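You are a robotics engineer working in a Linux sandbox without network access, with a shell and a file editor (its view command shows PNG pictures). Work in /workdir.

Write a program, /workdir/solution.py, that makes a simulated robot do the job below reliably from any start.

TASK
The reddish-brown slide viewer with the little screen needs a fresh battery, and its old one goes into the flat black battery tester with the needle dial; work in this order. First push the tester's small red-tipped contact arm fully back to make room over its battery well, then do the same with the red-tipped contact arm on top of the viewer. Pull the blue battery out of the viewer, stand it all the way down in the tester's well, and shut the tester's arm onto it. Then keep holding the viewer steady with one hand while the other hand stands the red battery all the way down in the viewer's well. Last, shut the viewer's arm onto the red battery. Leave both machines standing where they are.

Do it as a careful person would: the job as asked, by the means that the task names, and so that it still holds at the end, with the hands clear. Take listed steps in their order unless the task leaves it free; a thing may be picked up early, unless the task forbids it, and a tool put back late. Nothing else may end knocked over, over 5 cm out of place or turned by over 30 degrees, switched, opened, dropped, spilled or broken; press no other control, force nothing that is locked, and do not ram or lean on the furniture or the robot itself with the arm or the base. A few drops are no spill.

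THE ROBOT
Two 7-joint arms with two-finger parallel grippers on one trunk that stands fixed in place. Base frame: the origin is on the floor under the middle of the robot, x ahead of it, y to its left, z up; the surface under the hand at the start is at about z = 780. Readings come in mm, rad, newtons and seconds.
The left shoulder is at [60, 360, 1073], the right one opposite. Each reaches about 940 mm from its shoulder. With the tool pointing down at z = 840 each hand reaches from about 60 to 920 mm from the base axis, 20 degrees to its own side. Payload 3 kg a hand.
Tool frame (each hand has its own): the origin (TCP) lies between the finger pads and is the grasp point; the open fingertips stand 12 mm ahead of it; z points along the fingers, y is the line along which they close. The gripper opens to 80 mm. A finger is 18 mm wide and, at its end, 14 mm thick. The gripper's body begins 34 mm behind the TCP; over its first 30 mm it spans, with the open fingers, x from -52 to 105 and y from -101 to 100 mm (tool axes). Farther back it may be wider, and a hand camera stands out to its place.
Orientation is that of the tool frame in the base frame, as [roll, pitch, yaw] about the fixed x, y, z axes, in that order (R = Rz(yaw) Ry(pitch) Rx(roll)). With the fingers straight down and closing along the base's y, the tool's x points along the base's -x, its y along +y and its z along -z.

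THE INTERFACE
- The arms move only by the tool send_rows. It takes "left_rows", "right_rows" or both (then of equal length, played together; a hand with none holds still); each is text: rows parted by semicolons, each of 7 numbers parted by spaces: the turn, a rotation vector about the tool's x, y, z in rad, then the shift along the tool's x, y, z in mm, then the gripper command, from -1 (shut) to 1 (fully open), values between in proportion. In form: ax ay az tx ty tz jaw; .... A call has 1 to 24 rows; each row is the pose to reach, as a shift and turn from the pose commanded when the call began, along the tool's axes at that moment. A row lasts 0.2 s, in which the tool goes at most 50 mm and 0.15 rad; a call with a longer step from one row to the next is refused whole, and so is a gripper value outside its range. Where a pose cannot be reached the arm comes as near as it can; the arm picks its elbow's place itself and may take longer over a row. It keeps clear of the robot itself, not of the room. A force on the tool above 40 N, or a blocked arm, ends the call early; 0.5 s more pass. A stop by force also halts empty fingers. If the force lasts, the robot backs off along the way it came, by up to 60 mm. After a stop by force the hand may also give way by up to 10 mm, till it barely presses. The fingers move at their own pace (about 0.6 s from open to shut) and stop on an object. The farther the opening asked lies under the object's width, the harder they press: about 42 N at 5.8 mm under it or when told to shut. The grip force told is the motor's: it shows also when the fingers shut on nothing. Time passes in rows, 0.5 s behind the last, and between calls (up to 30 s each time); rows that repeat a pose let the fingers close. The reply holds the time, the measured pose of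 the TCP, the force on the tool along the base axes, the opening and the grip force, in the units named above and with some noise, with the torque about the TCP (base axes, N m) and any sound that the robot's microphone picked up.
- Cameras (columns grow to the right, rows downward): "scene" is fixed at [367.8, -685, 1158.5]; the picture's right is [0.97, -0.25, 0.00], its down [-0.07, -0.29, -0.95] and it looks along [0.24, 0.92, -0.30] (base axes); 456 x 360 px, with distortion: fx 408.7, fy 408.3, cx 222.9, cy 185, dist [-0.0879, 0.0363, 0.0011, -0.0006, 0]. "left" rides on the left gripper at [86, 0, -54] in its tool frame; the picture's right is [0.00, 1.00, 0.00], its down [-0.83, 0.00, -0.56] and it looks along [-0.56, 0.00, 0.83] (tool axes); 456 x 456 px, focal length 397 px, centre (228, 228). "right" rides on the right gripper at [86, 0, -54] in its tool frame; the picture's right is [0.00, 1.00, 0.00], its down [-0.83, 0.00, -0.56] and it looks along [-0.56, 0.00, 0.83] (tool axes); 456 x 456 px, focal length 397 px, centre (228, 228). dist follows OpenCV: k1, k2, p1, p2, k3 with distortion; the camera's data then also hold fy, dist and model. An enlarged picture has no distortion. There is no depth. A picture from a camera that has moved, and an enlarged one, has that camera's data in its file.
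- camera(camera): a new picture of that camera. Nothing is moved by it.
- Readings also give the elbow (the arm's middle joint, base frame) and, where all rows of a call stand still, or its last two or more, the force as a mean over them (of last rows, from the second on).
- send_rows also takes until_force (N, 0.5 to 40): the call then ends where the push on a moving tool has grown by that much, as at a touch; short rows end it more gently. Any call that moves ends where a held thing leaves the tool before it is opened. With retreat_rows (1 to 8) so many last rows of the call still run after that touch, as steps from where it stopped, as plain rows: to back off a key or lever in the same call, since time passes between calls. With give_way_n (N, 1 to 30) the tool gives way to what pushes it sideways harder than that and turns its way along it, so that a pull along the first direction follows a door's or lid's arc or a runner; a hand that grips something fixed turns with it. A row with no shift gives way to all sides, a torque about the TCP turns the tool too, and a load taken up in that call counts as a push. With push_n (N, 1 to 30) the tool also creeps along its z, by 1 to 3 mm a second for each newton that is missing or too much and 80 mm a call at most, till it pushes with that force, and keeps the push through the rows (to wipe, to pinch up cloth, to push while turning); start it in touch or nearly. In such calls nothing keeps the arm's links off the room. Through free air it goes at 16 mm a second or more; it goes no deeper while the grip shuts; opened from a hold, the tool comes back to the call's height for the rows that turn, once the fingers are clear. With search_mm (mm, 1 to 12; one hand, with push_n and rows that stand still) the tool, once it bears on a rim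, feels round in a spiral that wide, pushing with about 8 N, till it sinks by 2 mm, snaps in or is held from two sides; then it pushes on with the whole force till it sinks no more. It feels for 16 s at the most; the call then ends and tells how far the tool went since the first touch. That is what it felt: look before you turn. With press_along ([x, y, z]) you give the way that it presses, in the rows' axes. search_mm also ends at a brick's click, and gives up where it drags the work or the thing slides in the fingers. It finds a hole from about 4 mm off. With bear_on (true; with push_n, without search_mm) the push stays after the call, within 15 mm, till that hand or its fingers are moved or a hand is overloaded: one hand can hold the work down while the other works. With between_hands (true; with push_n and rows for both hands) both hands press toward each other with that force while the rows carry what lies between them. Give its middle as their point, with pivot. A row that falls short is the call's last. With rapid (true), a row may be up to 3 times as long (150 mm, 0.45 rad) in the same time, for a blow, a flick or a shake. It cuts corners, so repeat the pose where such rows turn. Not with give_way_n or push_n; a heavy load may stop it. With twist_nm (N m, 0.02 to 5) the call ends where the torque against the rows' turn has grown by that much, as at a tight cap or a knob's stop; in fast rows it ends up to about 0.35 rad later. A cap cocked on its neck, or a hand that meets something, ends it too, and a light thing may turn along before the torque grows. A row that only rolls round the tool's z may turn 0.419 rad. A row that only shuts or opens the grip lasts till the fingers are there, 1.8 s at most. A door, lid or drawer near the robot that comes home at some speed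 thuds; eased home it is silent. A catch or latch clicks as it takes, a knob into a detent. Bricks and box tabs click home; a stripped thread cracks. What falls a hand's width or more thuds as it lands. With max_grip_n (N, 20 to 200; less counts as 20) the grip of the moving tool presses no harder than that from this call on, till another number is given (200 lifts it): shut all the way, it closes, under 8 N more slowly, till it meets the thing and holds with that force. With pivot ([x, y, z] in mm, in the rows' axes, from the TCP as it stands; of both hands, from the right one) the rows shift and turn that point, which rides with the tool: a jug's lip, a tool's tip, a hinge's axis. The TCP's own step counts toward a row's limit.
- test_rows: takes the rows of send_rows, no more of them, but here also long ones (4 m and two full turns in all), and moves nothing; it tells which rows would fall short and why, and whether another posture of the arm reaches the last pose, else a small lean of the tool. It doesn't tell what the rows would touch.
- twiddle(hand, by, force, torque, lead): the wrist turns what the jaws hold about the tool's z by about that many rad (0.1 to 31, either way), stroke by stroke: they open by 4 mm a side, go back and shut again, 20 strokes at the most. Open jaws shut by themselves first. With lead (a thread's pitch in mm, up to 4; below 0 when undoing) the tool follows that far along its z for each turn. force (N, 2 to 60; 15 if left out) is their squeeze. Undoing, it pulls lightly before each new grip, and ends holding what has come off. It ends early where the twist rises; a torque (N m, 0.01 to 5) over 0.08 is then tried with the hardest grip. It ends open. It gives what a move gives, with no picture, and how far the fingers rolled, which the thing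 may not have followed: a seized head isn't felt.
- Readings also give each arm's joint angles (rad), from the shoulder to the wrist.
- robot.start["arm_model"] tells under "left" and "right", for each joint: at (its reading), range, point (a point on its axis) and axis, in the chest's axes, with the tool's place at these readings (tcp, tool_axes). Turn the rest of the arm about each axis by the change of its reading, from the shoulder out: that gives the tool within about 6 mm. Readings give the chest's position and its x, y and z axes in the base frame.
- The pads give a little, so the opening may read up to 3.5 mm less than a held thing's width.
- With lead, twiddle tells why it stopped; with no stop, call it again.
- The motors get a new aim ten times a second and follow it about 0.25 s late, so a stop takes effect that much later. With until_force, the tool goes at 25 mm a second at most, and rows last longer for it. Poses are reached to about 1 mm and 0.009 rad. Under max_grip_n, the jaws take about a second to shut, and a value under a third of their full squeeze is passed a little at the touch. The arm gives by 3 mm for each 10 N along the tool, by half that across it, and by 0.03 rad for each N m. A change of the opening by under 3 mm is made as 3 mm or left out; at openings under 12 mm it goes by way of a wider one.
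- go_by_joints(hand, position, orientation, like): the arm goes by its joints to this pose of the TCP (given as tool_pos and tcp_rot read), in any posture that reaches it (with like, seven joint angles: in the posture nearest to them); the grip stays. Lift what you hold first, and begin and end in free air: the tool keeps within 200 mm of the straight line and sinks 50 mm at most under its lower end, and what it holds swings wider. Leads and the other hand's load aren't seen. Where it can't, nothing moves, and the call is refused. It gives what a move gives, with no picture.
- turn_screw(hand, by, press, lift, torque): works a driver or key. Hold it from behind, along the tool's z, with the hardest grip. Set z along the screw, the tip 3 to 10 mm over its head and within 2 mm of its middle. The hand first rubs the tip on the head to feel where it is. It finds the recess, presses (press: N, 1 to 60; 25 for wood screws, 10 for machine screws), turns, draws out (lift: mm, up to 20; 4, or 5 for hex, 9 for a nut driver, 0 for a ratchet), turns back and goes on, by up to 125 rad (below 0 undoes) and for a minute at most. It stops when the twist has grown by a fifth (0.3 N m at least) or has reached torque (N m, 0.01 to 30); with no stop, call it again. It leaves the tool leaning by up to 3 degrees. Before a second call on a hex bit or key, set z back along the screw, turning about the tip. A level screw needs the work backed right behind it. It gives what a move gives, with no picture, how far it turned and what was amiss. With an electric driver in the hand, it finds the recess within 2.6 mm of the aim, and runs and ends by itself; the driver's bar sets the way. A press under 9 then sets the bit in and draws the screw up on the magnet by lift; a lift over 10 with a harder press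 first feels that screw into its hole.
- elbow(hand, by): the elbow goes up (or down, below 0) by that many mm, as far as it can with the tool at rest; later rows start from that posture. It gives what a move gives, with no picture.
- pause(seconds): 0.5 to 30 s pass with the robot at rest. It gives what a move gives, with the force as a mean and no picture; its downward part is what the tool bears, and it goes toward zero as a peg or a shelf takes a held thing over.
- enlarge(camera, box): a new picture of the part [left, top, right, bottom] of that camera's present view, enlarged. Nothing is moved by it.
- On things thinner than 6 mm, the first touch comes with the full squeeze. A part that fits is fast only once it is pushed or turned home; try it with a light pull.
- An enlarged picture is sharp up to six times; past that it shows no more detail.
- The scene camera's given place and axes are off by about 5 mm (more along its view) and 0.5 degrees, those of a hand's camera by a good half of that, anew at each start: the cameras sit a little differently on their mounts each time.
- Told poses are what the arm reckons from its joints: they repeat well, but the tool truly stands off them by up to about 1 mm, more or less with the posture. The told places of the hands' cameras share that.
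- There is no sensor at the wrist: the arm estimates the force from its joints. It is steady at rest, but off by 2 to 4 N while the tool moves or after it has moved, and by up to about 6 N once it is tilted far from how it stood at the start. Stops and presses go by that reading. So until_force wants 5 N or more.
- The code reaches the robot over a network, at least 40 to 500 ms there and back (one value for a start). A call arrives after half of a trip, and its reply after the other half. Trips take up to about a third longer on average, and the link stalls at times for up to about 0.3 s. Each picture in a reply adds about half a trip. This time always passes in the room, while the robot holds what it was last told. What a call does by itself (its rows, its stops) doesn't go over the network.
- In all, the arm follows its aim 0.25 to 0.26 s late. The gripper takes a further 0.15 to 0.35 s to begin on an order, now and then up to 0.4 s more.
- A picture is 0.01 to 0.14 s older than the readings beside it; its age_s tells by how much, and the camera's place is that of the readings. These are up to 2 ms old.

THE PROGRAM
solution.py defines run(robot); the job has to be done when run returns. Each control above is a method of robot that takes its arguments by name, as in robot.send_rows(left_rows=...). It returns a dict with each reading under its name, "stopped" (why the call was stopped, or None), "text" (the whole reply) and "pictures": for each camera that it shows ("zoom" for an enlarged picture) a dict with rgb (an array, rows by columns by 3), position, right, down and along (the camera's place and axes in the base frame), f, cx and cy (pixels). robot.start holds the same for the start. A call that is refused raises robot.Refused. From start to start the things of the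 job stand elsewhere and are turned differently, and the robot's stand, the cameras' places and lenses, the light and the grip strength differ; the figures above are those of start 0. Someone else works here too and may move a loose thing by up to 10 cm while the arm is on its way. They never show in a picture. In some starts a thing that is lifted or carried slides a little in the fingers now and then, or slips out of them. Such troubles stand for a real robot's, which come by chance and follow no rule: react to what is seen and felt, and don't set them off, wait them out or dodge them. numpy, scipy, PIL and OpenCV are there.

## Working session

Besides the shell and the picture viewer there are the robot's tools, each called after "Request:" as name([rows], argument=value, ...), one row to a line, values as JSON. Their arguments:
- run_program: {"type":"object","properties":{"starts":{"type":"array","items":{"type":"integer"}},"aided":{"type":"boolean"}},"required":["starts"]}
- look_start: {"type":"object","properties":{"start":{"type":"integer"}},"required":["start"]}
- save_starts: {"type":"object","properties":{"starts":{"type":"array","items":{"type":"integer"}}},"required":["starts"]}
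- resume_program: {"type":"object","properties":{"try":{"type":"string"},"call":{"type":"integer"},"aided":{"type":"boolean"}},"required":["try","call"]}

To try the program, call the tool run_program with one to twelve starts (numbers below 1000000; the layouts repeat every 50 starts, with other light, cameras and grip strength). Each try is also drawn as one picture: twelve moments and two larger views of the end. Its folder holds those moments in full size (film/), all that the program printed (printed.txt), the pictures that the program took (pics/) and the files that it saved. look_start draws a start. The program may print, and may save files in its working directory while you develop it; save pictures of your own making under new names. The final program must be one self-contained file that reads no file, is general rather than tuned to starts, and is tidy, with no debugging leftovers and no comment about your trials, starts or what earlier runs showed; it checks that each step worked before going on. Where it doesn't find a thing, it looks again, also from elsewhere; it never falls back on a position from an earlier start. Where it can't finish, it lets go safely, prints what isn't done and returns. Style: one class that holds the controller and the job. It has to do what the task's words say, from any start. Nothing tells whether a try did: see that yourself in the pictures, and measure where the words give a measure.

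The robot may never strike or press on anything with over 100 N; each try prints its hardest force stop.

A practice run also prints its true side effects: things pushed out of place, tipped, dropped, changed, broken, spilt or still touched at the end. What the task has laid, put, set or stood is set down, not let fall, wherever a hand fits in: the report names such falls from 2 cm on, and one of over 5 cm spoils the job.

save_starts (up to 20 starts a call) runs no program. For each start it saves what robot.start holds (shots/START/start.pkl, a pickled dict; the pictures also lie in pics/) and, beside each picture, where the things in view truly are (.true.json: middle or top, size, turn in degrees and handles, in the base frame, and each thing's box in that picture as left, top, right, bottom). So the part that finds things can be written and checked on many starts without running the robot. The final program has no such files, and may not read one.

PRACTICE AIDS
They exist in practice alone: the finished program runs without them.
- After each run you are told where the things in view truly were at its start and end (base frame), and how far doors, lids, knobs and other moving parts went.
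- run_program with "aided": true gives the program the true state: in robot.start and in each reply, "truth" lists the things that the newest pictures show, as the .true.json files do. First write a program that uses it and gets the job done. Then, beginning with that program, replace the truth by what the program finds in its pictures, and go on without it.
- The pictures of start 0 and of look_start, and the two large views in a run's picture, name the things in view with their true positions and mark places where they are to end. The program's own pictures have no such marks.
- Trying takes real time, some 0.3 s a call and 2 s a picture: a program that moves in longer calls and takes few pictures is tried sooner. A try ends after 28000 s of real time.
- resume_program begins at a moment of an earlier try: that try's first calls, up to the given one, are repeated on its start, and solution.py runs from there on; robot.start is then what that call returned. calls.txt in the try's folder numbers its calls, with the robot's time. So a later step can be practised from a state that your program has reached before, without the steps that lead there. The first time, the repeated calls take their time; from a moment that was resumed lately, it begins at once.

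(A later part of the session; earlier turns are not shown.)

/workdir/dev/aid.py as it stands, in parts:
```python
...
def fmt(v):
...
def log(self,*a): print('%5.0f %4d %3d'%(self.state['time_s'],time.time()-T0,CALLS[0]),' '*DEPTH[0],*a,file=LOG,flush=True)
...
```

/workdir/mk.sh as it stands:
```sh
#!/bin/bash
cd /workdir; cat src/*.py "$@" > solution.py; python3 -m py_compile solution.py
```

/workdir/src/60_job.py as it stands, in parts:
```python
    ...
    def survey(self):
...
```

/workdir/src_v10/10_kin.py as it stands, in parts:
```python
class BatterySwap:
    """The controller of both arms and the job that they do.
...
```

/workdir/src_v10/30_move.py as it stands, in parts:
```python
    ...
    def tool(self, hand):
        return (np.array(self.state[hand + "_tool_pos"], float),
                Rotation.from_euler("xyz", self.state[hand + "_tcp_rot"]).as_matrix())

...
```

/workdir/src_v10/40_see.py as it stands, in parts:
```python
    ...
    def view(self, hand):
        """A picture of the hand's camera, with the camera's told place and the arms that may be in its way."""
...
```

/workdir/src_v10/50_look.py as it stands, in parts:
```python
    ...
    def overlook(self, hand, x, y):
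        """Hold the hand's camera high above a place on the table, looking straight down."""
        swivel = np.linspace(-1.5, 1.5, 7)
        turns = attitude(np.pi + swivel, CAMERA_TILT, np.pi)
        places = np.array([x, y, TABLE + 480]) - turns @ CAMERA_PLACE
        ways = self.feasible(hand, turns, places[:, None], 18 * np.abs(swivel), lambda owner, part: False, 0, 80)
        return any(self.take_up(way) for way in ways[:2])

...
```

Request:
run_program(starts=[600,602,607,611,615,617,623,624,626,631,632,640])

```text
start 600: the program ran to its end; ended at 261 s after 141 calls; force stops 0; side effects: none; picture: runs/041_start600/film.png
truly, at the start (base frame, mm): tester contact arm middle [627.0, 90.0, 846.0], turned to -0.0 degrees (shut 0.0, open 100.0); viewer contact arm middle [630.0, -76.0, 877.0], turned to 1.8 degrees (shut 0.0, open 100.0); battery middle [637.0, -78.0, 850.0], turned 69.0 degrees; tester well top [635.0, 90.0, 795.0], turned -90.0 degrees; slide viewer middle [636.0, -34.0, 827.0], turned -111.0 degrees; battery middle [545.0, -213.0, 805.0], turned -114.0 degrees; viewer battery well top [637.0, -78.0, 825.0], turned -111.0 degrees; test key middle [610.0, 152.0, 824.0], slid to -0.0 (shut 0.0, open 4.0); battery tester middle [630.0, 130.0, 812.0], turned -90.0 degrees; old statement middle [772.0, 110.0, 780.0], turned -92.0 degrees; book plate middle [772.0, 285.0, 780.0], turned -88.0 degrees; seed envelope middle [900.0, 110.0, 780.0], turned -89.0 degrees; record card middle [900.0, 285.0, 780.0], turned -90.0 degrees
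truly, at the end (base frame, mm): tester contact arm middle [632.0, 89.0, 847.0], turned to 1.6 degrees (shut 0.0, open 100.0); viewer contact arm middle [632.0, -72.0, 877.0], turned to 1.4 degrees (shut 0.0, open 100.0); battery middle [640.0, 89.0, 820.0], turned 63.0 degrees; tester well top [639.0, 89.0, 795.0], turned -88.0 degrees; slide viewer middle [638.0, -30.0, 827.0], turned -112.0 degrees; battery middle [640.0, -74.0, 850.0], turned 61.0 degrees; viewer battery well top [639.0, -75.0, 825.0], turned -112.0 degrees
truly, parts that move: tester contact arm turns from 0 (shut) to 100 (open) degrees: -0 at the start, -0 to 100 on the way, 1.6 at the end; viewer contact arm turns from 0 (shut) to 100 (open) degrees: 1.8 at the start, 1.2 to 100 on the way, 1.4 at the end; test key slides from 0 (shut) to 4 (open) mm: -0 at the start, -0 to -0 on the way, -0 at the end; viewer switch turns from 0 (shut) to 60 (open) degrees: 0 at the start, 0 to 0 on the way, 0 at the end; tare key slides from 0 (shut) to 4 (open) mm: -0 at the start, -0 to -0 on the way, -0 at the end; seal press lever turns from 0 (shut) to 36 (open) degrees: -0 at the start, -0 to -0 on the way, -0 at the end

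start 602: the program ran to its end; ended at 230 s after 130 calls; force stops 0; side effects: none; picture: runs/041_start602/film.png
truly, at the start (base frame, mm): tester contact arm middle [577.0, 90.0, 846.0], turned to -0.0 degrees (shut 0.0, open 100.0); viewer contact arm middle [647.0, -357.0, 877.0], turned to 1.8 degrees (shut 0.0, open 100.0); battery middle [654.0, -360.0, 850.0], turned 64.0 degrees; tester well top [585.0, 90.0, 795.0], turned -90.0 degrees; slide viewer middle [656.0, -316.0, 827.0], turned -116.0 degrees; battery middle [682.0, -108.0, 805.0], turned 170.0 degrees; viewer battery well top [654.0, -360.0, 825.0], turned -116.0 degrees; viewer switch middle [592.0, -329.0, 816.0], turned to 0.0 degrees (shut 0.0, open 60.0); test key middle [560.0, 152.0, 824.0], slid to -0.0 (shut 0.0, open 4.0); battery tester middle [580.0, 130.0, 812.0], turned -90.0 degrees; rechargeable battery middle [800.0, -390.0, 805.0], turned -71.0 degrees; rechargeable battery middle [800.0, -435.0, 805.0], turned -180.0 degrees; battery middle [800.0, -480.0, 805.0], turned -157.0 degrees; old statement middle [722.0, 110.0, 780.0], turned -92.0 degrees
truly, at the end (base frame, mm): tester contact arm middle [579.0, 90.0, 847.0], turned to 1.5 degrees (shut 0.0, open 100.0); viewer contact arm middle [647.0, -357.0, 877.0], turned to 1.5 degrees (shut 0.0, open 100.0); battery middle [586.0, 90.0, 820.0], turned 91.0 degrees; tester well top [586.0, 90.0, 795.0], turned -89.0 degrees; slide viewer middle [656.0, -316.0, 827.0], turned -115.0 degrees; battery middle [654.0, -361.0, 850.0], turned -70.0 degrees; viewer battery well top [654.0, -360.0, 825.0], turned -115.0 degrees; viewer switch middle [593.0, -329.0, 816.0], turned to 0.0 degrees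 (shut 0.0, open 60.0); test key middle [561.0, 152.0, 824.0], slid to -0.0 (shut 0.0, open 4.0)
truly, parts that move: tester contact arm turns from 0 (shut) to 100 (open) degrees: -0 at the start, -0 to 100 on the way, 1.5 at the end; viewer contact arm turns from 0 (shut) to 100 (open) degrees: 1.8 at the start, 1.1 to 100 on the way, 1.5 at the end; viewer switch turns from 0 (shut) to 60 (open) degrees: 0 at the start, 0 to 0 on the way, 0 at the end; test key slides from 0 (shut) to 4 (open) mm: -0 at the start, -0 to -0 on the way, -0 at the end; tare key slides from 0 (shut) to 4 (open) mm: -0 at the start, -0 to -0 on the way, -0 at the end; number wheel turns from 0 (shut) to 270 (open) degrees: 0 at the start, 0 to 0 on the way, 0 at the end

start 607: the program ran to its end; ended at 245 s after 127 calls; force stops 0; side effects: none; picture: runs/041_start607/film.png
truly, at the start (base frame, mm): tester contact arm middle [677.0, 240.0, 846.0], turned to -0.0 degrees (shut 0.0, open 100.0); viewer contact arm middle [685.0, -143.0, 877.0], turned to 1.8 degrees (shut 0.0, open 100.0); battery middle [691.0, -148.0, 850.0], turned 50.0 degrees; tester well top [685.0, 240.0, 795.0], turned -90.0 degrees; slide viewer middle [703.0, -105.0, 827.0], turned -130.0 degrees; battery middle [722.0, 143.0, 805.0], turned -52.0 degrees; viewer battery well top [691.0, -148.0, 825.0], turned -130.0 degrees; viewer switch middle [639.0, -102.0, 816.0], turned to 0.0 degrees (shut 0.0, open 60.0); test key middle [660.0, 302.0, 824.0], slid to -0.0 (shut 0.0, open 4.0); battery tester middle [680.0, 280.0, 812.0], turned -90.0 degrees; old statement middle [822.0, 260.0, 780.0], turned -92.0 degrees
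truly, at the end (base frame, mm): tester contact arm middle [681.0, 239.0, 847.0], turned to 1.4 degrees (shut 0.0, open 100.0); viewer contact arm middle [687.0, -141.0, 877.0], turned to 1.3 degrees (shut 0.0, open 100.0); battery middle [688.0, 240.0, 820.0], turned 132.0 degrees; tester well top [688.0, 239.0, 795.0], turned -88.0 degrees; slide viewer middle [705.0, -103.0, 827.0], turned -129.0 degrees; battery middle [693.0, -145.0, 850.0], turned -151.0 degrees; viewer battery well top [693.0, -146.0, 825.0], turned -129.0 degrees; test key middle [661.0, 300.0, 824.0], slid to -0.0 (shut 0.0, open 4.0); stamp pad middle [650.0, 650.0, 787.0], turned 90.0 degrees
truly, parts that move: tester contact arm turns from 0 (shut) to 100 (open) degrees: -0 at the start, -0 to 100 on the way, 1.4 at the end; viewer contact arm turns from 0 (shut) to 100 (open) degrees: 1.8 at the start, 1.1 to 100 on the way, 1.3 at the end; viewer switch turns from 0 (shut) to 60 (open) degrees: 0 at the start, 0 to 0 on the way, 0 at the end; test key slides from 0 (shut) to 4 (open) mm: -0 at the start, -0 to -0 on the way, -0 at the end; tare key slides from 0 (shut) to 4 (open) mm: -0 at the start, -0 to -0 on the way, -0 at the end; repeat switch slides from 0 (shut) to 30 (open) mm: 0 at the start, 0 to 0 on the way, 0 at the end

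start 611: the program ran to its end; ended at 262 s after 130 calls; force stops 0; side effects: none; picture: runs/041_start611/film.png
truly, at the start (base frame, mm): tester contact arm middle [627.0, 90.0, 846.0], turned to -0.0 degrees (shut 0.0, open 100.0); viewer contact arm middle [459.0, -102.0, 877.0], turned to 1.8 degrees (shut 0.0, open 100.0); battery middle [458.0, -110.0, 850.0], turned -11.0 degrees; tester well top [635.0, 90.0, 795.0], turned -90.0 degrees; slide viewer middle [502.0, -101.0, 827.0], turned 169.0 degrees; battery middle [544.0, 107.0, 805.0], turned 34.0 degrees; viewer battery well top [458.0, -110.0, 825.0], turned 169.0 degrees; test key middle [610.0, 152.0, 824.0], slid to -0.0 (shut 0.0, open 4.0); battery tester middle [630.0, 130.0, 812.0], turned -90.0 degrees; book plate middle [772.0, 285.0, 780.0], turned -88.0 degrees; old statement middle [772.0, 110.0, 780.0], turned -92.0 degrees; rechargeable battery middle [850.0, -390.0, 805.0], turned -71.0 degrees; tare key middle [752.0, 436.0, 805.0], slid to -0.0 (shut 0.0, open 4.0); rechargeable battery middle [850.0, -435.0, 805.0], turned -180.0 degrees; stamp pad middle [600.0, 500.0, 787.0], turned 90.0 degrees; battery middle [850.0, -480.0, 805.0], turned -157.0 degrees
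truly, at the end (base frame, mm): tester contact arm middle [627.0, 92.0, 847.0], turned to 1.4 degrees (shut 0.0, open 100.0); viewer contact arm middle [459.0, -103.0, 877.0], turned to 1.4 degrees (shut 0.0, open 100.0); battery middle [634.0, 92.0, 820.0], turned 94.0 degrees; tester well top [634.0, 92.0, 795.0], turned -91.0 degrees; slide viewer middle [501.0, -101.0, 827.0], turned 169.0 degrees; battery middle [458.0, -110.0, 850.0], turned 119.0 degrees; viewer battery well top [458.0, -110.0, 825.0], turned 169.0 degrees; stamp pad middle [600.0, 500.0, 787.0], turned 90.0 degrees
truly, parts that move: tester contact arm turns from 0 (shut) to 100 (open) degrees: -0 at the start, -0 to 100 on the way, 1.4 at the end; viewer contact arm turns from 0 (shut) to 100 (open) degrees: 1.8 at the start, 1.2 to 100 on the way, 1.4 at the end; test key slides from 0 (shut) to 4 (open) mm: -0 at the start, -0 to -0 on the way, -0 at the end; tare key slides from 0 (shut) to 4 (open) mm: -0 at the start, -0 to -0 on the way, -0 at the end; sorting table left drawer slides from 0 (shut) to 288 (open) mm: 0 at the start, 0 to 0 on the way, 0 at the end; viewer switch turns from 0 (shut) to 60 (open) degrees: 0 at the start, 0 to 0 on the way, 0 at the end; sorting table middle drawer slides from 0 (shut) to 288 (open) mm: 0 at the start, 0 to 0 on the way, 0 at the end

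start 615: the program ran to its end; ended at 285 s after 130 calls; force stops 0; side effects: none; picture: runs/041_start615/film.png
truly, at the start (base frame, mm): tester contact arm middle [577.0, 140.0, 846.0], turned to -0.0 degrees (shut 0.0, open 100.0); viewer contact arm middle [706.0, -306.0, 877.0], turned to 1.8 degrees (shut 0.0, open 100.0); battery middle [705.0, -299.0, 850.0], turned -177.0 degrees; tester well top [585.0, 140.0, 795.0], turned -90.0 degrees; slide viewer middle [665.0, -318.0, 827.0], turned 3.0 degrees; battery middle [627.0, -88.0, 805.0], turned -10.0 degrees; viewer battery well top [705.0, -298.0, 825.0], turned 3.0 degrees; test key middle [560.0, 202.0, 824.0], slid to -0.0 (shut 0.0, open 4.0); battery tester middle [580.0, 180.0, 812.0], turned -90.0 degrees; old statement middle [722.0, 160.0, 780.0], turned -92.0 degrees; viewer switch middle [707.0, -367.0, 816.0], turned to 0.0 degrees (shut 0.0, open 60.0); book plate middle [722.0, 335.0, 780.0], turned -88.0 degrees
truly, at the end (base frame, mm): tester contact arm middle [578.0, 142.0, 847.0], turned to 1.4 degrees (shut 0.0, open 100.0); viewer contact arm middle [702.0, -270.0, 903.0], turned to 100.0 degrees (shut 0.0, open 100.0); battery middle [586.0, 142.0, 820.0], turned 52.0 degrees; tester well top [586.0, 142.0, 795.0], turned -90.0 degrees; slide viewer middle [664.0, -317.0, 827.0], turned 4.0 degrees; battery middle [820.0, -225.0, 793.0], turned -84.0 degrees; viewer battery well top [704.0, -296.0, 825.0], turned 4.0 degrees; stamp pad middle [550.0, 550.0, 787.0], turned 90.0 degrees; test key middle [561.0, 204.0, 824.0], slid to -0.0 (shut 0.0, open 4.0); tare key middle [702.0, 486.0, 805.0], slid to -0.0 (shut 0.0, open 4.0); viewer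 switch middle [707.0, -365.0, 816.0], turned to 0.0 degrees (shut 0.0, open 60.0); battery tester middle [581.0, 182.0, 812.0], turned -90.0 degrees
truly, parts that move: tester contact arm turns from 0 (shut) to 100 (open) degrees: -0 at the start, -0 to 100 on the way, 1.4 at the end; viewer contact arm turns from 0 (shut) to 100 (open) degrees: 1.8 at the start, 1.5 to 100 on the way, 100 at the end; test key slides from 0 (shut) to 4 (open) mm: -0 at the start, -0 to -0 on the way, -0 at the end; viewer switch turns from 0 (shut) to 60 (open) degrees: 0 at the start, 0 to 0 on the way, 0 at the end; tare key slides from 0 (shut) to 4 (open) mm: -0 at the start, -0 to -0 on the way, -0 at the end; desk stapler lever turns from 0 (shut) to 36 (open) degrees: -0 at the start, -0 to -0 on the way, -0 at the end
Stopped: the red battery would not go into the viewer. Not done: stand the red battery in the viewer; shut the viewer's contact arm.

start 617: the program ran to its end; ended at 261 s after 135 calls; force stops 0; side effects: none; picture: runs/041_start617/film.png
truly, at the start (base frame, mm): tester contact arm middle [627.0, 190.0, 846.0], turned to -0.0 degrees (shut 0.0, open 100.0); viewer contact arm middle [662.0, -47.0, 877.0], turned to 1.8 degrees (shut 0.0, open 100.0); battery middle [660.0, -54.0, 850.0], turned -9.0 degrees; tester well top [635.0, 190.0, 795.0], turned -90.0 degrees; slide viewer middle [704.0, -44.0, 827.0], turned 171.0 degrees; battery middle [546.0, -32.0, 805.0], turned -172.0 degrees; viewer battery well top [660.0, -54.0, 825.0], turned 171.0 degrees; test key middle [610.0, 252.0, 824.0], slid to -0.0 (shut 0.0, open 4.0); battery tester middle [630.0, 230.0, 812.0], turned -90.0 degrees; viewer switch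 middle [673.0, 13.0, 816.0], turned to 0.0 degrees (shut 0.0, open 60.0); old statement middle [772.0, 210.0, 780.0], turned -92.0 degrees; book plate middle [772.0, 385.0, 780.0], turned -88.0 degrees; sorting table middle drawer middle [661.0, -150.0, 683.0], slid to 0.0 (shut 0.0, open 288.0)
truly, at the end (base frame, mm): tester contact arm middle [628.0, 190.0, 847.0], turned to 1.5 degrees (shut 0.0, open 100.0); viewer contact arm middle [662.0, -49.0, 877.0], turned to 1.8 degrees (shut 0.0, open 100.0); battery middle [635.0, 191.0, 820.0], turned 94.0 degrees; tester well top [636.0, 190.0, 795.0], turned -90.0 degrees; slide viewer middle [704.0, -45.0, 827.0], turned 172.0 degrees; battery middle [660.0, -57.0, 850.0], turned -140.0 degrees; viewer battery well top [661.0, -56.0, 825.0], turned 172.0 degrees; stamp pad middle [600.0, 600.0, 787.0], turned 90.0 degrees; test key middle [610.0, 252.0, 824.0], slid to -0.0 (shut 0.0, open 4.0); battery tester middle [631.0, 230.0, 812.0], turned -90.0 degrees
truly, parts that move: tester contact arm turns from 0 (shut) to 100 (open) degrees: -0 at the start, -0 to 100 on the way, 1.5 at the end; viewer contact arm turns from 0 (shut) to 100 (open) degrees: 1.8 at the start, 1.1 to 100 on the way, 1.8 at the end; test key slides from 0 (shut) to 4 (open) mm: -0 at the start, -0 to -0 on the way, -0 at the end; viewer switch turns from 0 (shut) to 60 (open) degrees: 0 at the start, 0 to 0 on the way, 0 at the end; sorting table middle drawer slides from 0 (shut) to 288 (open) mm: 0 at the start, 0 to 0 on the way, 0 at the end; sorting table left drawer slides from 0 (shut) to 288 (open) mm: 0 at the start, 0 to 0 on the way, 0 at the end; tare key slides from 0 (shut) to 4 (open) mm: -0 at the start, -0 to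 -0 on the way, -0 at the end; seal press lever turns from 0 (shut) to 36 (open) degrees: -0 at the start, -0 to -0 on the way, -0 at the end

start 623: the program ran to its end; ended at 248 s after 128 calls; force stops 0; side effects: none; picture: runs/041_start623/film.png
truly, at the start (base frame, mm): tester contact arm middle [627.0, 140.0, 846.0], turned to -0.0 degrees (shut 0.0, open 100.0); viewer contact arm middle [651.0, -111.0, 877.0], turned to 1.8 degrees (shut 0.0, open 100.0); battery middle [657.0, -116.0, 850.0], turned 51.0 degrees; tester well top [635.0, 140.0, 795.0], turned -90.0 degrees; slide viewer middle [669.0, -73.0, 827.0], turned -129.0 degrees; battery middle [607.0, 71.0, 805.0], turned -103.0 degrees; viewer battery well top [657.0, -116.0, 825.0], turned -129.0 degrees; test key middle [610.0, 202.0, 824.0], slid to -0.0 (shut 0.0, open 4.0); battery tester middle [630.0, 180.0, 812.0], turned -90.0 degrees; viewer switch middle [605.0, -71.0, 816.0], turned to 0.0 degrees (shut 0.0, open 60.0); book plate middle [772.0, 335.0, 780.0], turned -88.0 degrees; stamp pad middle [600.0, 550.0, 787.0], turned 90.0 degrees; old statement middle [772.0, 160.0, 780.0], turned -92.0 degrees; tare key middle [752.0, 486.0, 805.0], slid to -0.0 (shut 0.0, open 4.0); rechargeable battery middle [850.0, -340.0, 805.0], turned -71.0 degrees; rechargeable battery middle [850.0, -385.0, 805.0], turned -180.0 degrees
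truly, at the end (base frame, mm): tester contact arm middle [632.0, 139.0, 847.0], turned to 1.4 degrees (shut 0.0, open 100.0); viewer contact arm middle [654.0, -112.0, 877.0], turned to 1.6 degrees (shut 0.0, open 100.0); battery middle [639.0, 139.0, 820.0], turned 91.0 degrees; tester well top [639.0, 139.0, 795.0], turned -88.0 degrees; slide viewer middle [671.0, -74.0, 827.0], turned -128.0 degrees; battery middle [659.0, -117.0, 850.0], turned -51.0 degrees; viewer battery well top [660.0, -117.0, 825.0], turned -128.0 degrees; stamp pad middle [600.0, 550.0, 787.0], turned 90.0 degrees; test key middle [612.0, 200.0, 824.0], slid to -0.0 (shut 0.0, open 4.0)
truly, parts that move: tester contact arm turns from 0 (shut) to 100 (open) degrees: -0 at the start, -0 to 100 on the way, 1.4 at the end; viewer contact arm turns from 0 (shut) to 100 (open) degrees: 1.8 at the start, 1.1 to 100 on the way, 1.6 at the end; test key slides from 0 (shut) to 4 (open) mm: -0 at the start, -0 to -0 on the way, -0 at the end; viewer switch turns from 0 (shut) to 60 (open) degrees: 0 at the start, 0 to 0 on the way, 0 at the end; tare key slides from 0 (shut) to 4 (open) mm: -0 at the start, -0 to -0 on the way, -0 at the end

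start 624: the program ran to its end; ended at 268 s after 152 calls; force stops 0; side effects: none; picture: runs/041_start624/film.png
truly, at the start (base frame, mm): tester contact arm middle [577.0, 140.0, 846.0], turned to -0.0 degrees (shut 0.0, open 100.0); viewer contact arm middle [730.0, -145.0, 877.0], turned to 1.8 degrees (shut 0.0, open 100.0); battery middle [725.0, -150.0, 850.0], turned -41.0 degrees; tester well top [585.0, 140.0, 795.0], turned -90.0 degrees; slide viewer middle [767.0, -164.0, 827.0], turned 139.0 degrees; battery middle [425.0, 1.0, 805.0], turned -7.0 degrees; viewer battery well top [725.0, -150.0, 825.0], turned 139.0 degrees; test key middle [560.0, 202.0, 824.0], slid to -0.0 (shut 0.0, open 4.0); battery tester middle [580.0, 180.0, 812.0], turned -90.0 degrees; old statement middle [722.0, 160.0, 780.0], turned -92.0 degrees; book plate middle [722.0, 335.0, 780.0], turned -88.0 degrees; seed envelope middle [850.0, 160.0, 780.0], turned -89.0 degrees; rechargeable battery middle [800.0, -340.0, 805.0], turned -71.0 degrees; rechargeable battery middle [800.0, -385.0, 805.0], turned -180.0 degrees; tare key middle [702.0, 486.0, 805.0], slid to -0.0 (shut 0.0, open 4.0); battery middle [800.0, -430.0, 805.0], turned -157.0 degrees
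truly, at the end (base frame, mm): tester contact arm middle [578.0, 142.0, 847.0], turned to 1.6 degrees (shut 0.0, open 100.0); viewer contact arm middle [731.0, -146.0, 877.0], turned to 1.6 degrees (shut 0.0, open 100.0); battery middle [587.0, 142.0, 820.0], turned 76.0 degrees; tester well top [586.0, 142.0, 795.0], turned -90.0 degrees; slide viewer middle [768.0, -166.0, 827.0], turned 139.0 degrees; battery middle [725.0, -151.0, 850.0], turned 120.0 degrees; viewer battery well top [726.0, -152.0, 825.0], turned 139.0 degrees; stamp pad middle [550.0, 550.0, 787.0], turned 90.0 degrees; tare key middle [702.0, 486.0, 805.0], slid to -0.0 (shut 0.0, open 4.0); battery tester middle [581.0, 182.0, 812.0], turned -90.0 degrees
truly, parts that move: tester contact arm turns from 0 (shut) to 100 (open) degrees: -0 at the start, -0 to 100 on the way, 1.6 at the end; viewer contact arm turns from 0 (shut) to 100 (open) degrees: 1.8 at the start, 1.2 to 100 on the way, 1.6 at the end; test key slides from 0 (shut) to 4 (open) mm: -0 at the start, -0 to -0 on the way, -0 at the end; tare key slides from 0 (shut) to 4 (open) mm: -0 at the start, -0 to -0 on the way, -0 at the end; viewer switch turns from 0 (shut) to 60 (open) degrees: 0 at the start, 0 to 0 on the way, 0 at the end; desk stapler lever turns from 0 (shut) to 36 (open) degrees: -0 at the start, -0 to -0 on the way, -0 at the end; seal press lever turns from 0 (shut) to 36 (open) degrees: -0 at the start, -0 to -0 on the way, -0 at the end

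start 626: the program ran to its end; ended at 231 s after 132 calls; force stops 0; side effects: none; picture: runs/041_start626/film.png
truly, at the start (base frame, mm): tester contact arm middle [577.0, 190.0, 846.0], turned to -0.0 degrees (shut 0.0, open 100.0); viewer contact arm middle [571.0, -224.0, 877.0], turned to 1.8 degrees (shut 0.0, open 100.0); battery middle [577.0, -219.0, 850.0], turned 132.0 degrees; tester well top [585.0, 190.0, 795.0], turned -90.0 degrees; slide viewer middle [537.0, -200.0, 827.0], turned -48.0 degrees; battery middle [429.0, -100.0, 805.0], turned 160.0 degrees; viewer switch middle [524.0, -263.0, 816.0], turned to 0.0 degrees (shut 0.0, open 60.0); test key middle [560.0, 252.0, 824.0], slid to -0.0 (shut 0.0, open 4.0); battery tester middle [580.0, 230.0, 812.0], turned -90.0 degrees; old statement middle [722.0, 210.0, 780.0], turned -92.0 degrees; rechargeable battery middle [800.0, -335.0, 805.0], turned -180.0 degrees; battery middle [800.0, -380.0, 805.0], turned -157.0 degrees; rechargeable battery middle [800.0, -290.0, 805.0], turned -71.0 degrees; coin saucer middle [770.0, -510.0, 789.0], turned 90.0 degrees
truly, at the end (base frame, mm): tester contact arm middle [578.0, 191.0, 847.0], turned to 1.4 degrees (shut 0.0, open 100.0); viewer contact arm middle [572.0, -222.0, 877.0], turned to 1.5 degrees (shut 0.0, open 100.0); battery middle [586.0, 191.0, 820.0], turned 63.0 degrees; tester well top [586.0, 191.0, 795.0], turned -90.0 degrees; slide viewer middle [537.0, -198.0, 827.0], turned -47.0 degrees; battery middle [579.0, -217.0, 850.0], turned -42.0 degrees; viewer battery well top [578.0, -217.0, 825.0], turned -47.0 degrees; stamp pad middle [550.0, 600.0, 787.0], turned 90.0 degrees; viewer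 switch middle [526.0, -262.0, 816.0], turned to 0.0 degrees (shut 0.0, open 60.0); test key middle [560.0, 253.0, 824.0], slid to -0.0 (shut 0.0, open 4.0); battery tester middle [581.0, 231.0, 812.0], turned -90.0 degrees
truly, parts that move: tester contact arm turns from 0 (shut) to 100 (open) degrees: -0 at the start, -0 to 100 on the way, 1.4 at the end; viewer contact arm turns from 0 (shut) to 100 (open) degrees: 1.8 at the start, 1.1 to 100 on the way, 1.5 at the end; viewer switch turns from 0 (shut) to 60 (open) degrees: 0 at the start, 0 to 0 on the way, 0 at the end; test key slides from 0 (shut) to 4 (open) mm: -0 at the start, -0 to -0 on the way, -0 at the end; sorting table left drawer slides from 0 (shut) to 288 (open) mm: 0 at the start, 0 to 0 on the way, 0 at the end; tare key slides from 0 (shut) to 4 (open) mm: -0 at the start, -0 to -0 on the way, -0 at the end; sorting table middle drawer slides from 0 (shut) to 288 (open) mm: 0 at the start, 0 to 0 on the way, 0 at the end

start 631: the program ran to its end; ended at 255 s after 131 calls; force stops 0; side effects: none; picture: runs/041_start631/film.png
truly, at the start (base frame, mm): tester contact arm middle [577.0, 190.0, 846.0], turned to -0.0 degrees (shut 0.0, open 100.0); viewer contact arm middle [707.0, -209.0, 877.0], turned to 1.8 degrees (shut 0.0, open 100.0); battery middle [714.0, -211.0, 850.0], turned 78.0 degrees; tester well top [585.0, 190.0, 795.0], turned -90.0 degrees; slide viewer middle [706.0, -167.0, 827.0], turned -102.0 degrees; battery middle [706.0, 32.0, 805.0], turned -162.0 degrees; viewer battery well top [714.0, -211.0, 825.0], turned -102.0 degrees; test key middle [560.0, 252.0, 824.0], slid to -0.0 (shut 0.0, open 4.0); battery tester middle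 [580.0, 230.0, 812.0], turned -90.0 degrees; old statement middle [722.0, 210.0, 780.0], turned -92.0 degrees; book plate middle [722.0, 385.0, 780.0], turned -88.0 degrees; viewer switch middle [647.0, -195.0, 816.0], turned to 0.0 degrees (shut 0.0, open 60.0); seed envelope middle [850.0, 210.0, 780.0], turned -89.0 degrees; tare key middle [702.0, 536.0, 805.0], slid to -0.0 (shut 0.0, open 4.0)
truly, at the end (base frame, mm): tester contact arm middle [578.0, 191.0, 847.0], turned to 1.4 degrees (shut 0.0, open 100.0); viewer contact arm middle [708.0, -206.0, 877.0], turned to 1.4 degrees (shut 0.0, open 100.0); battery middle [586.0, 190.0, 820.0], turned 94.0 degrees; tester well top [585.0, 191.0, 795.0], turned -90.0 degrees; slide viewer middle [707.0, -164.0, 827.0], turned -101.0 degrees; battery middle [716.0, -207.0, 850.0], turned -167.0 degrees; viewer battery well top [716.0, -208.0, 825.0], turned -101.0 degrees; stamp pad middle [550.0, 600.0, 787.0], turned 90.0 degrees; test key middle [560.0, 253.0, 824.0], slid to -0.0 (shut 0.0, open 4.0); battery tester middle [580.0, 231.0, 812.0], turned -90.0 degrees; tare key middle [702.0, 536.0, 805.0], slid to -0.0 (shut 0.0, open 4.0)
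truly, parts that move: tester contact arm turns from 0 (shut) to 100 (open) degrees: -0 at the start, -0 to 100 on the way, 1.4 at the end; viewer contact arm turns from 0 (shut) to 100 (open) degrees: 1.8 at the start, 1.1 to 100 on the way, 1.4 at the end; test key slides from 0 (shut) to 4 (open) mm: -0 at the start, -0 to -0 on the way, -0 at the end; viewer switch turns from 0 (shut) to 60 (open) degrees: 0 at the start, 0 to 0 on the way, 0 at the end; tare key slides from 0 (shut) to 4 (open) mm: -0 at the start, -0 to -0 on the way, -0 at the end; coin counter switch slides from 0 (shut) to 25 (open) mm: 0 at the start, 0 to 0 on the way, 0 at the end

start 632: the program ran to its end; ended at 253 s after 145 calls; force stops 0; side effects: none; picture: runs/041_start632/film.png
truly, at the start (base frame, mm): tester contact arm middle [627.0, 140.0, 846.0], turned to -0.0 degrees (shut 0.0, open 100.0); viewer contact arm middle [619.0, -26.0, 877.0], turned to 1.8 degrees (shut 0.0, open 100.0); battery middle [616.0, -33.0, 850.0], turned -23.0 degrees; tester well top [635.0, 140.0, 795.0], turned -90.0 degrees; slide viewer middle [660.0, -33.0, 827.0], turned 157.0 degrees; battery middle [462.0, 199.0, 805.0], turned 180.0 degrees; viewer battery well top [616.0, -33.0, 825.0], turned 157.0 degrees; test key middle [610.0, 202.0, 824.0], slid to -0.0 (shut 0.0, open 4.0); battery tester middle [630.0, 180.0, 812.0], turned -90.0 degrees; viewer switch middle [645.0, 30.0, 816.0], turned to 0.0 degrees (shut 0.0, open 60.0)
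truly, at the end (base frame, mm): tester contact arm middle [631.0, 139.0, 847.0], turned to 1.6 degrees (shut 0.0, open 100.0); viewer contact arm middle [620.0, -28.0, 877.0], turned to 1.4 degrees (shut 0.0, open 100.0); battery middle [639.0, 140.0, 820.0], turned 81.0 degrees; tester well top [639.0, 139.0, 795.0], turned -88.0 degrees; slide viewer middle [661.0, -34.0, 827.0], turned 157.0 degrees; battery middle [618.0, -35.0, 850.0], turned -71.0 degrees; viewer battery well top [617.0, -35.0, 825.0], turned 157.0 degrees; stamp pad middle [600.0, 550.0, 787.0], turned 90.0 degrees; test key middle [611.0, 200.0, 824.0], slid to -0.0 (shut 0.0, open 4.0)
truly, parts that move: tester contact arm turns from 0 (shut) to 100 (open) degrees: -0 at the start, -0 to 100 on the way, 1.6 at the end; viewer contact arm turns from 0 (shut) to 100 (open) degrees: 1.8 at the start, 1.2 to 100 on the way, 1.4 at the end; test key slides from 0 (shut) to 4 (open) mm: -0 at the start, -0 to -0 on the way, -0 at the end; viewer switch turns from 0 (shut) to 60 (open) degrees: 0 at the start, 0 to 0 on the way, 0 at the end; tare key slides from 0 (shut) to 4 (open) mm: -0 at the start, -0 to -0 on the way, -0 at the end; sorting table left drawer slides from 0 (shut) to 288 (open) mm: 0 at the start, 0 to 0 on the way, 0 at the end

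start 640: the program ran to its end; ended at 256 s after 133 calls; force stops 0; side effects: none; picture: runs/041_start640/film.png
truly, at the start (base frame, mm): tester contact arm middle [577.0, 140.0, 846.0], turned to -0.0 degrees (shut 0.0, open 100.0); viewer contact arm middle [696.0, -215.0, 877.0], turned to 1.8 degrees (shut 0.0, open 100.0); battery middle [703.0, -214.0, 850.0], turned 96.0 degrees; tester well top [585.0, 140.0, 795.0], turned -90.0 degrees; slide viewer middle [682.0, -175.0, 827.0], turned -84.0 degrees; battery middle [499.0, 78.0, 805.0], turned 158.0 degrees; viewer battery well top [703.0, -214.0, 825.0], turned -84.0 degrees; viewer switch middle [635.0, -219.0, 816.0], turned to 0.0 degrees (shut 0.0, open 60.0); test key middle [560.0, 202.0, 824.0], slid to -0.0 (shut 0.0, open 4.0); battery tester middle [580.0, 180.0, 812.0], turned -90.0 degrees; old statement middle [722.0, 160.0, 780.0], turned -92.0 degrees; book plate middle [722.0, 335.0, 780.0], turned -88.0 degrees; rechargeable battery middle [800.0, -340.0, 805.0], turned -71.0 degrees; rechargeable battery middle [800.0, -385.0, 805.0], turned -180.0 degrees; seed envelope middle [850.0, 160.0, 780.0], turned -89.0 degrees; battery middle [800.0, -430.0, 805.0], turned -157.0 degrees
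truly, at the end (base frame, mm): tester contact arm middle [577.0, 140.0, 847.0], turned to 1.8 degrees (shut 0.0, open 100.0); viewer contact arm middle [696.0, -210.0, 877.0], turned to 1.4 degrees (shut 0.0, open 100.0); battery middle [586.0, 140.0, 820.0], turned 77.0 degrees; tester well top [585.0, 140.0, 795.0], turned -90.0 degrees; slide viewer middle [682.0, -170.0, 827.0], turned -85.0 degrees; battery middle [703.0, -210.0, 850.0], turned -61.0 degrees; viewer battery well top [703.0, -210.0, 825.0], turned -85.0 degrees; stamp pad middle [550.0, 550.0, 787.0], turned 90.0 degrees; test key middle [560.0, 202.0, 824.0], slid to -0.0 (shut 0.0, open 4.0); tare key middle [702.0, 486.0, 805.0], slid to -0.0 (shut 0.0, open 4.0); viewer switch middle [634.0, -214.0, 816.0], turned to 0.0 degrees (shut 0.0, open 60.0); battery tester middle [580.0, 180.0, 812.0], turned -90.0 degrees
truly, parts that move: tester contact arm turns from 0 (shut) to 100 (open) degrees: -0 at the start, -0 to 100 on the way, 1.8 at the end; viewer contact arm turns from 0 (shut) to 100 (open) degrees: 1.8 at the start, 1.2 to 100 on the way, 1.4 at the end; viewer switch turns from 0 (shut) to 60 (open) degrees: 0 at the start, 0 to 0 on the way, 0 at the end; test key slides from 0 (shut) to 4 (open) mm: -0 at the start, -0 to -0 on the way, -0 at the end; tare key slides from 0 (shut) to 4 (open) mm: -0 at the start, -0 to -0 on the way, -0 at the end
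```

```bash
cd /workdir; export OMP_NUM_THREADS=1; for d in runs/041_start*; do echo -n "${d##*start}: "; awk '{c=$4; printf "%s", (c=="camera"?"C":(c=="send_rows"?"r":"g"))}' $d/calls.txt; echo; done; cat dev/sheet2.py; ls runs/041_start615/pics | grep png | tr '\n' ' '; sed -n '88,130p' runs/041_start615/calls.txt | tr '\n' ';'
```

```text
600: CCgCCCgCgCgCggCgCgCgggCgCgCgCrgCrrrrgCrrrCrggggCrrrgCrrrCrgggCrrrrgggCrrrrrggCrCrrrCggCrrrrggCrrrCrgCrgggCrCrCrrrggggCrrrCrCrrrCrggCrrrCrggCg
602: CCCggCgCgCgggCgCgCgCrgCrrrrgCrrrCrgggCrrrgCrrrCrgCrrrrgggCrrrrrggggCrCrrrCggCrrrrgCrrrCrgCrgCrCrCrrrgggCrrrgCrCrrrCrgCrrrCrgCgCggg
607: CCCggCgCgCgggCgCgCgCrgCrrrrgCrrrCrgggggCrrrgCrrrCrgCrrrrgggCrrrrrgggCrCrrrCgggCrrrrggCrrrCrrgCrCrCrrrgggCrrrCrCrrrCrgCrrrCrggCg
611: CCgCCggCgCgCgggCgCgCgCrgCrrrrgCrrrCrgCrrrgggCrrrCrggggCrrrrgCrrrrrgggCrCrrrCggCrrrrgCrrrCrggCrgCrCrCrrrgggCrrrgCrCrrrCrgCrrrCrggCg
615: CCCggCgCgCgggCgCgCgCrgCrrrrgCrrrCrgggggCrrrgCrrrCrgCrrrrrggggggCrCrrrCggCrrrrgCrrrCrgCrgCrCrCrrrgggCCgCCCCCCCCCCCCCCCCCCCCCCCCCCCg
617: CCCCggCgCgCgggCgCgCgCrgCrrrrgCrrrCrgCrrrggggCrrrCrgggCrrrrgCrrrrrggggCrCrrrCrgggggCrrrgggCrrrCrgCrgCrCrCrrrggggCrrrCrCrrrCrgCrrrCrggCg
623: CCCggCgCgCgggCgCgCgCrgCrrrrgCrrrCrgggggCrrrgCrrrCrgCrrrrgCrrrrrgggCrCrrrCggCrrrrggCrrrCrgCrgCrCrCrrrgggCrrrgCrCrrrCrgCrrrCrgggCg
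624: CCCCgCgCggCgCgCgggCgCgCgCrgCrrrrgCrrrCrgCrrrggggCrrrCrgggCrrrrgggCrrrrrgggCrCrrrCggCrrrrgCrrrCrggCrggCrCrCrrrggggCrrrgCrCrCrCrrrCrggggggCrrrrggCrrrCrggg
626: CCCCgCggCgCgCgggCgCgCgCrgCrrrrgCrrrCrgggCrrrgCrrrCrgCrrrrgCrrrrrggggCrCrrrCgggCrrrrggCrrrCrgCrgCrCrCrrrggggCrrrgCrCrrrCrggCrrrCrgCgg
631: CCCggCgCgCgggCgCgCgCrgCrrrrgCrrrCrgggCrrrgCrrrCrggggCrrrrgggCrrrrrggggCrCrrrCgggCrrrrggCrrrCrgCrgCrCrCrrrggCrrrCrCrrrCrggCrrrCrgCgg
632: CCgCCggCgCgCCggCgCgCgggCgCgCgCrgCrrrrgCrrrCrggggCrrrgggCrrrCrgggggCrrrrgCrrrrrggCrCrrrCggCrrrrggCrrrCrgCgCrgggCrCrCrrrggCrrrgCrCrrrCrggCrrrCrggCg
640: CCgCgCCggCgCgCgggCgCgCgCrgCrrrrgCrrrCrggggCrrrgCrrrCrggCrrrrgggCrrrrrgggCrCrrrCggCrrrrggCrrrCrgCrgCrCrCrrrgggCrrrCrCrrrCrggCrrrCrgCgg
import sys,glob,os
from PIL import Image,ImageDraw
run,out,size,a,b=sys.argv[1],sys.argv[2],int(sys.argv[3]),int(sys.argv[4]),int(sys.argv[5])
F=sorted(glob.glob(f'{run}/pics/*.png'))[a:b or None]
cols=max(1,1500//size);im=Image.new('RGB',(cols*size,-(-len(F)//cols)*size))
for i,f in enumerate(F):
    p=Image.open(f).convert('RGB').resize((size,size),Image.LANCZOS)
    ImageDraw.Draw(p).text((4,4),os.path.basename(f),fill='yellow');im.paste(p,(i%cols*size,i//cols*size))
im.save(out)
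000_left.png 000_right.png 000_scene.png 001_left.png 002_right.png 003_left.png 007_left.png 009_left.png 012_left.png 017_right.png 019_right.png 022_right.png 024_right.png 028_left.png 036_right.png 041_right.png 050_left.png 056_right.png 061_right.png 064_right.png 079_right.png 081_right.png 086_right.png 090_left.png 098_right.png 102_right.png 106_right.png 110_right.png 112_right.png 114_right.png 122_left.png 123_right.png 126_right.png 127_left.png 129_right.png 130_left.png 131_right.png 133_left.png 134_right.png 135_left.png 137_right.png 138_left.png 139_right.png 140_left.png 142_right.png 143_left.png 144_right.png 145_left.png 147_right.png 148_left.png 149_right.png 150_left.png 152_right.png 153_left.png 154_right.png 155_left.png 157_right.png 158_left.png 159_right.png 88 153.2 s go_by_joints;89 153.2 s camera;90 156.2 s send_rows;91 156.2 s camera;92 158.3 s send_rows;93 158.4 s camera;94 159.3 s send_rows;95 161.2 s send_rows;96 163.1 s send_rows;97 165.6 s go_by_joints;98 168.6 s go_by_joints;99 169.6 s go_by_joints;100 169.7 s camera;101 172.5 s camera;102 177.4 s go_by_joints;103 177.5 s camera;104 182.5 s camera;105 185.4 s camera;106 190.5 s camera;107 193.3 s camera;108 198.6 s camera;109 201.3 s camera;110 206.2 s camera;111 209.0 s camera;112 214.2 s camera;113 217.0 s camera;114 222.0 s camera;115 224.8 s camera;116 229.7 s camera;117 232.7 s camera;118 237.7 s camera;119 240.5 s camera;120 245.4 s camera;121 248.1 s camera;122 253.2 s camera;123 256.0 s camera;124 261.1 s camera;125 263.9 s camera;126 268.7 s camera;127 271.3 s camera;128 276.1 s camera;129 278.6 s camera;130 285.3 s go_by_joints;
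```

View /workdir/runs/041_start615/film.png

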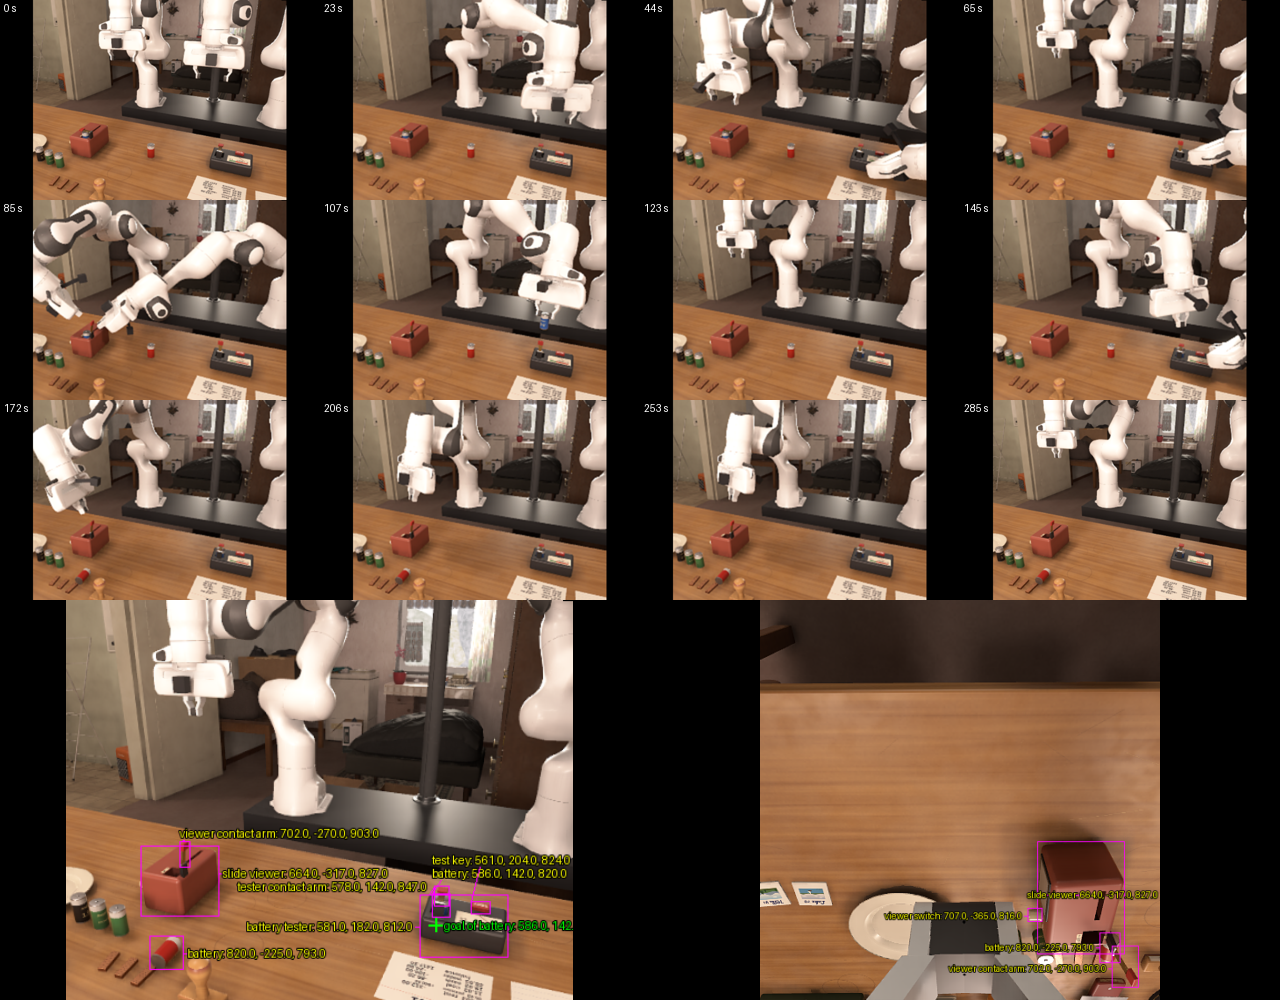

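```bash
cd /workdir; export OMP_NUM_THREADS=1; cat > dev/relief0.py <<'EOF'

def run(robot):
    b=BatterySwap(robot);b.survey();T=b.machine['tester']
    for hand,dx,dy in(('right',235,-365),('right',170,-560),('left',230,-150),('left',200,230)):
        x,y=T[0]+dx,T[1]+dy
        for side in(40,-40):
            ok=b.overlook(hand,x-40,y+side);log(b,'PAIR',hand,x,y,side,ok,fmt(b.tool(hand)[1][:,0]))
            if ok: b.view(hand)
EOF
./mk.sh dev/aid.py dev/relief0.py
```

```text
(no output)
```

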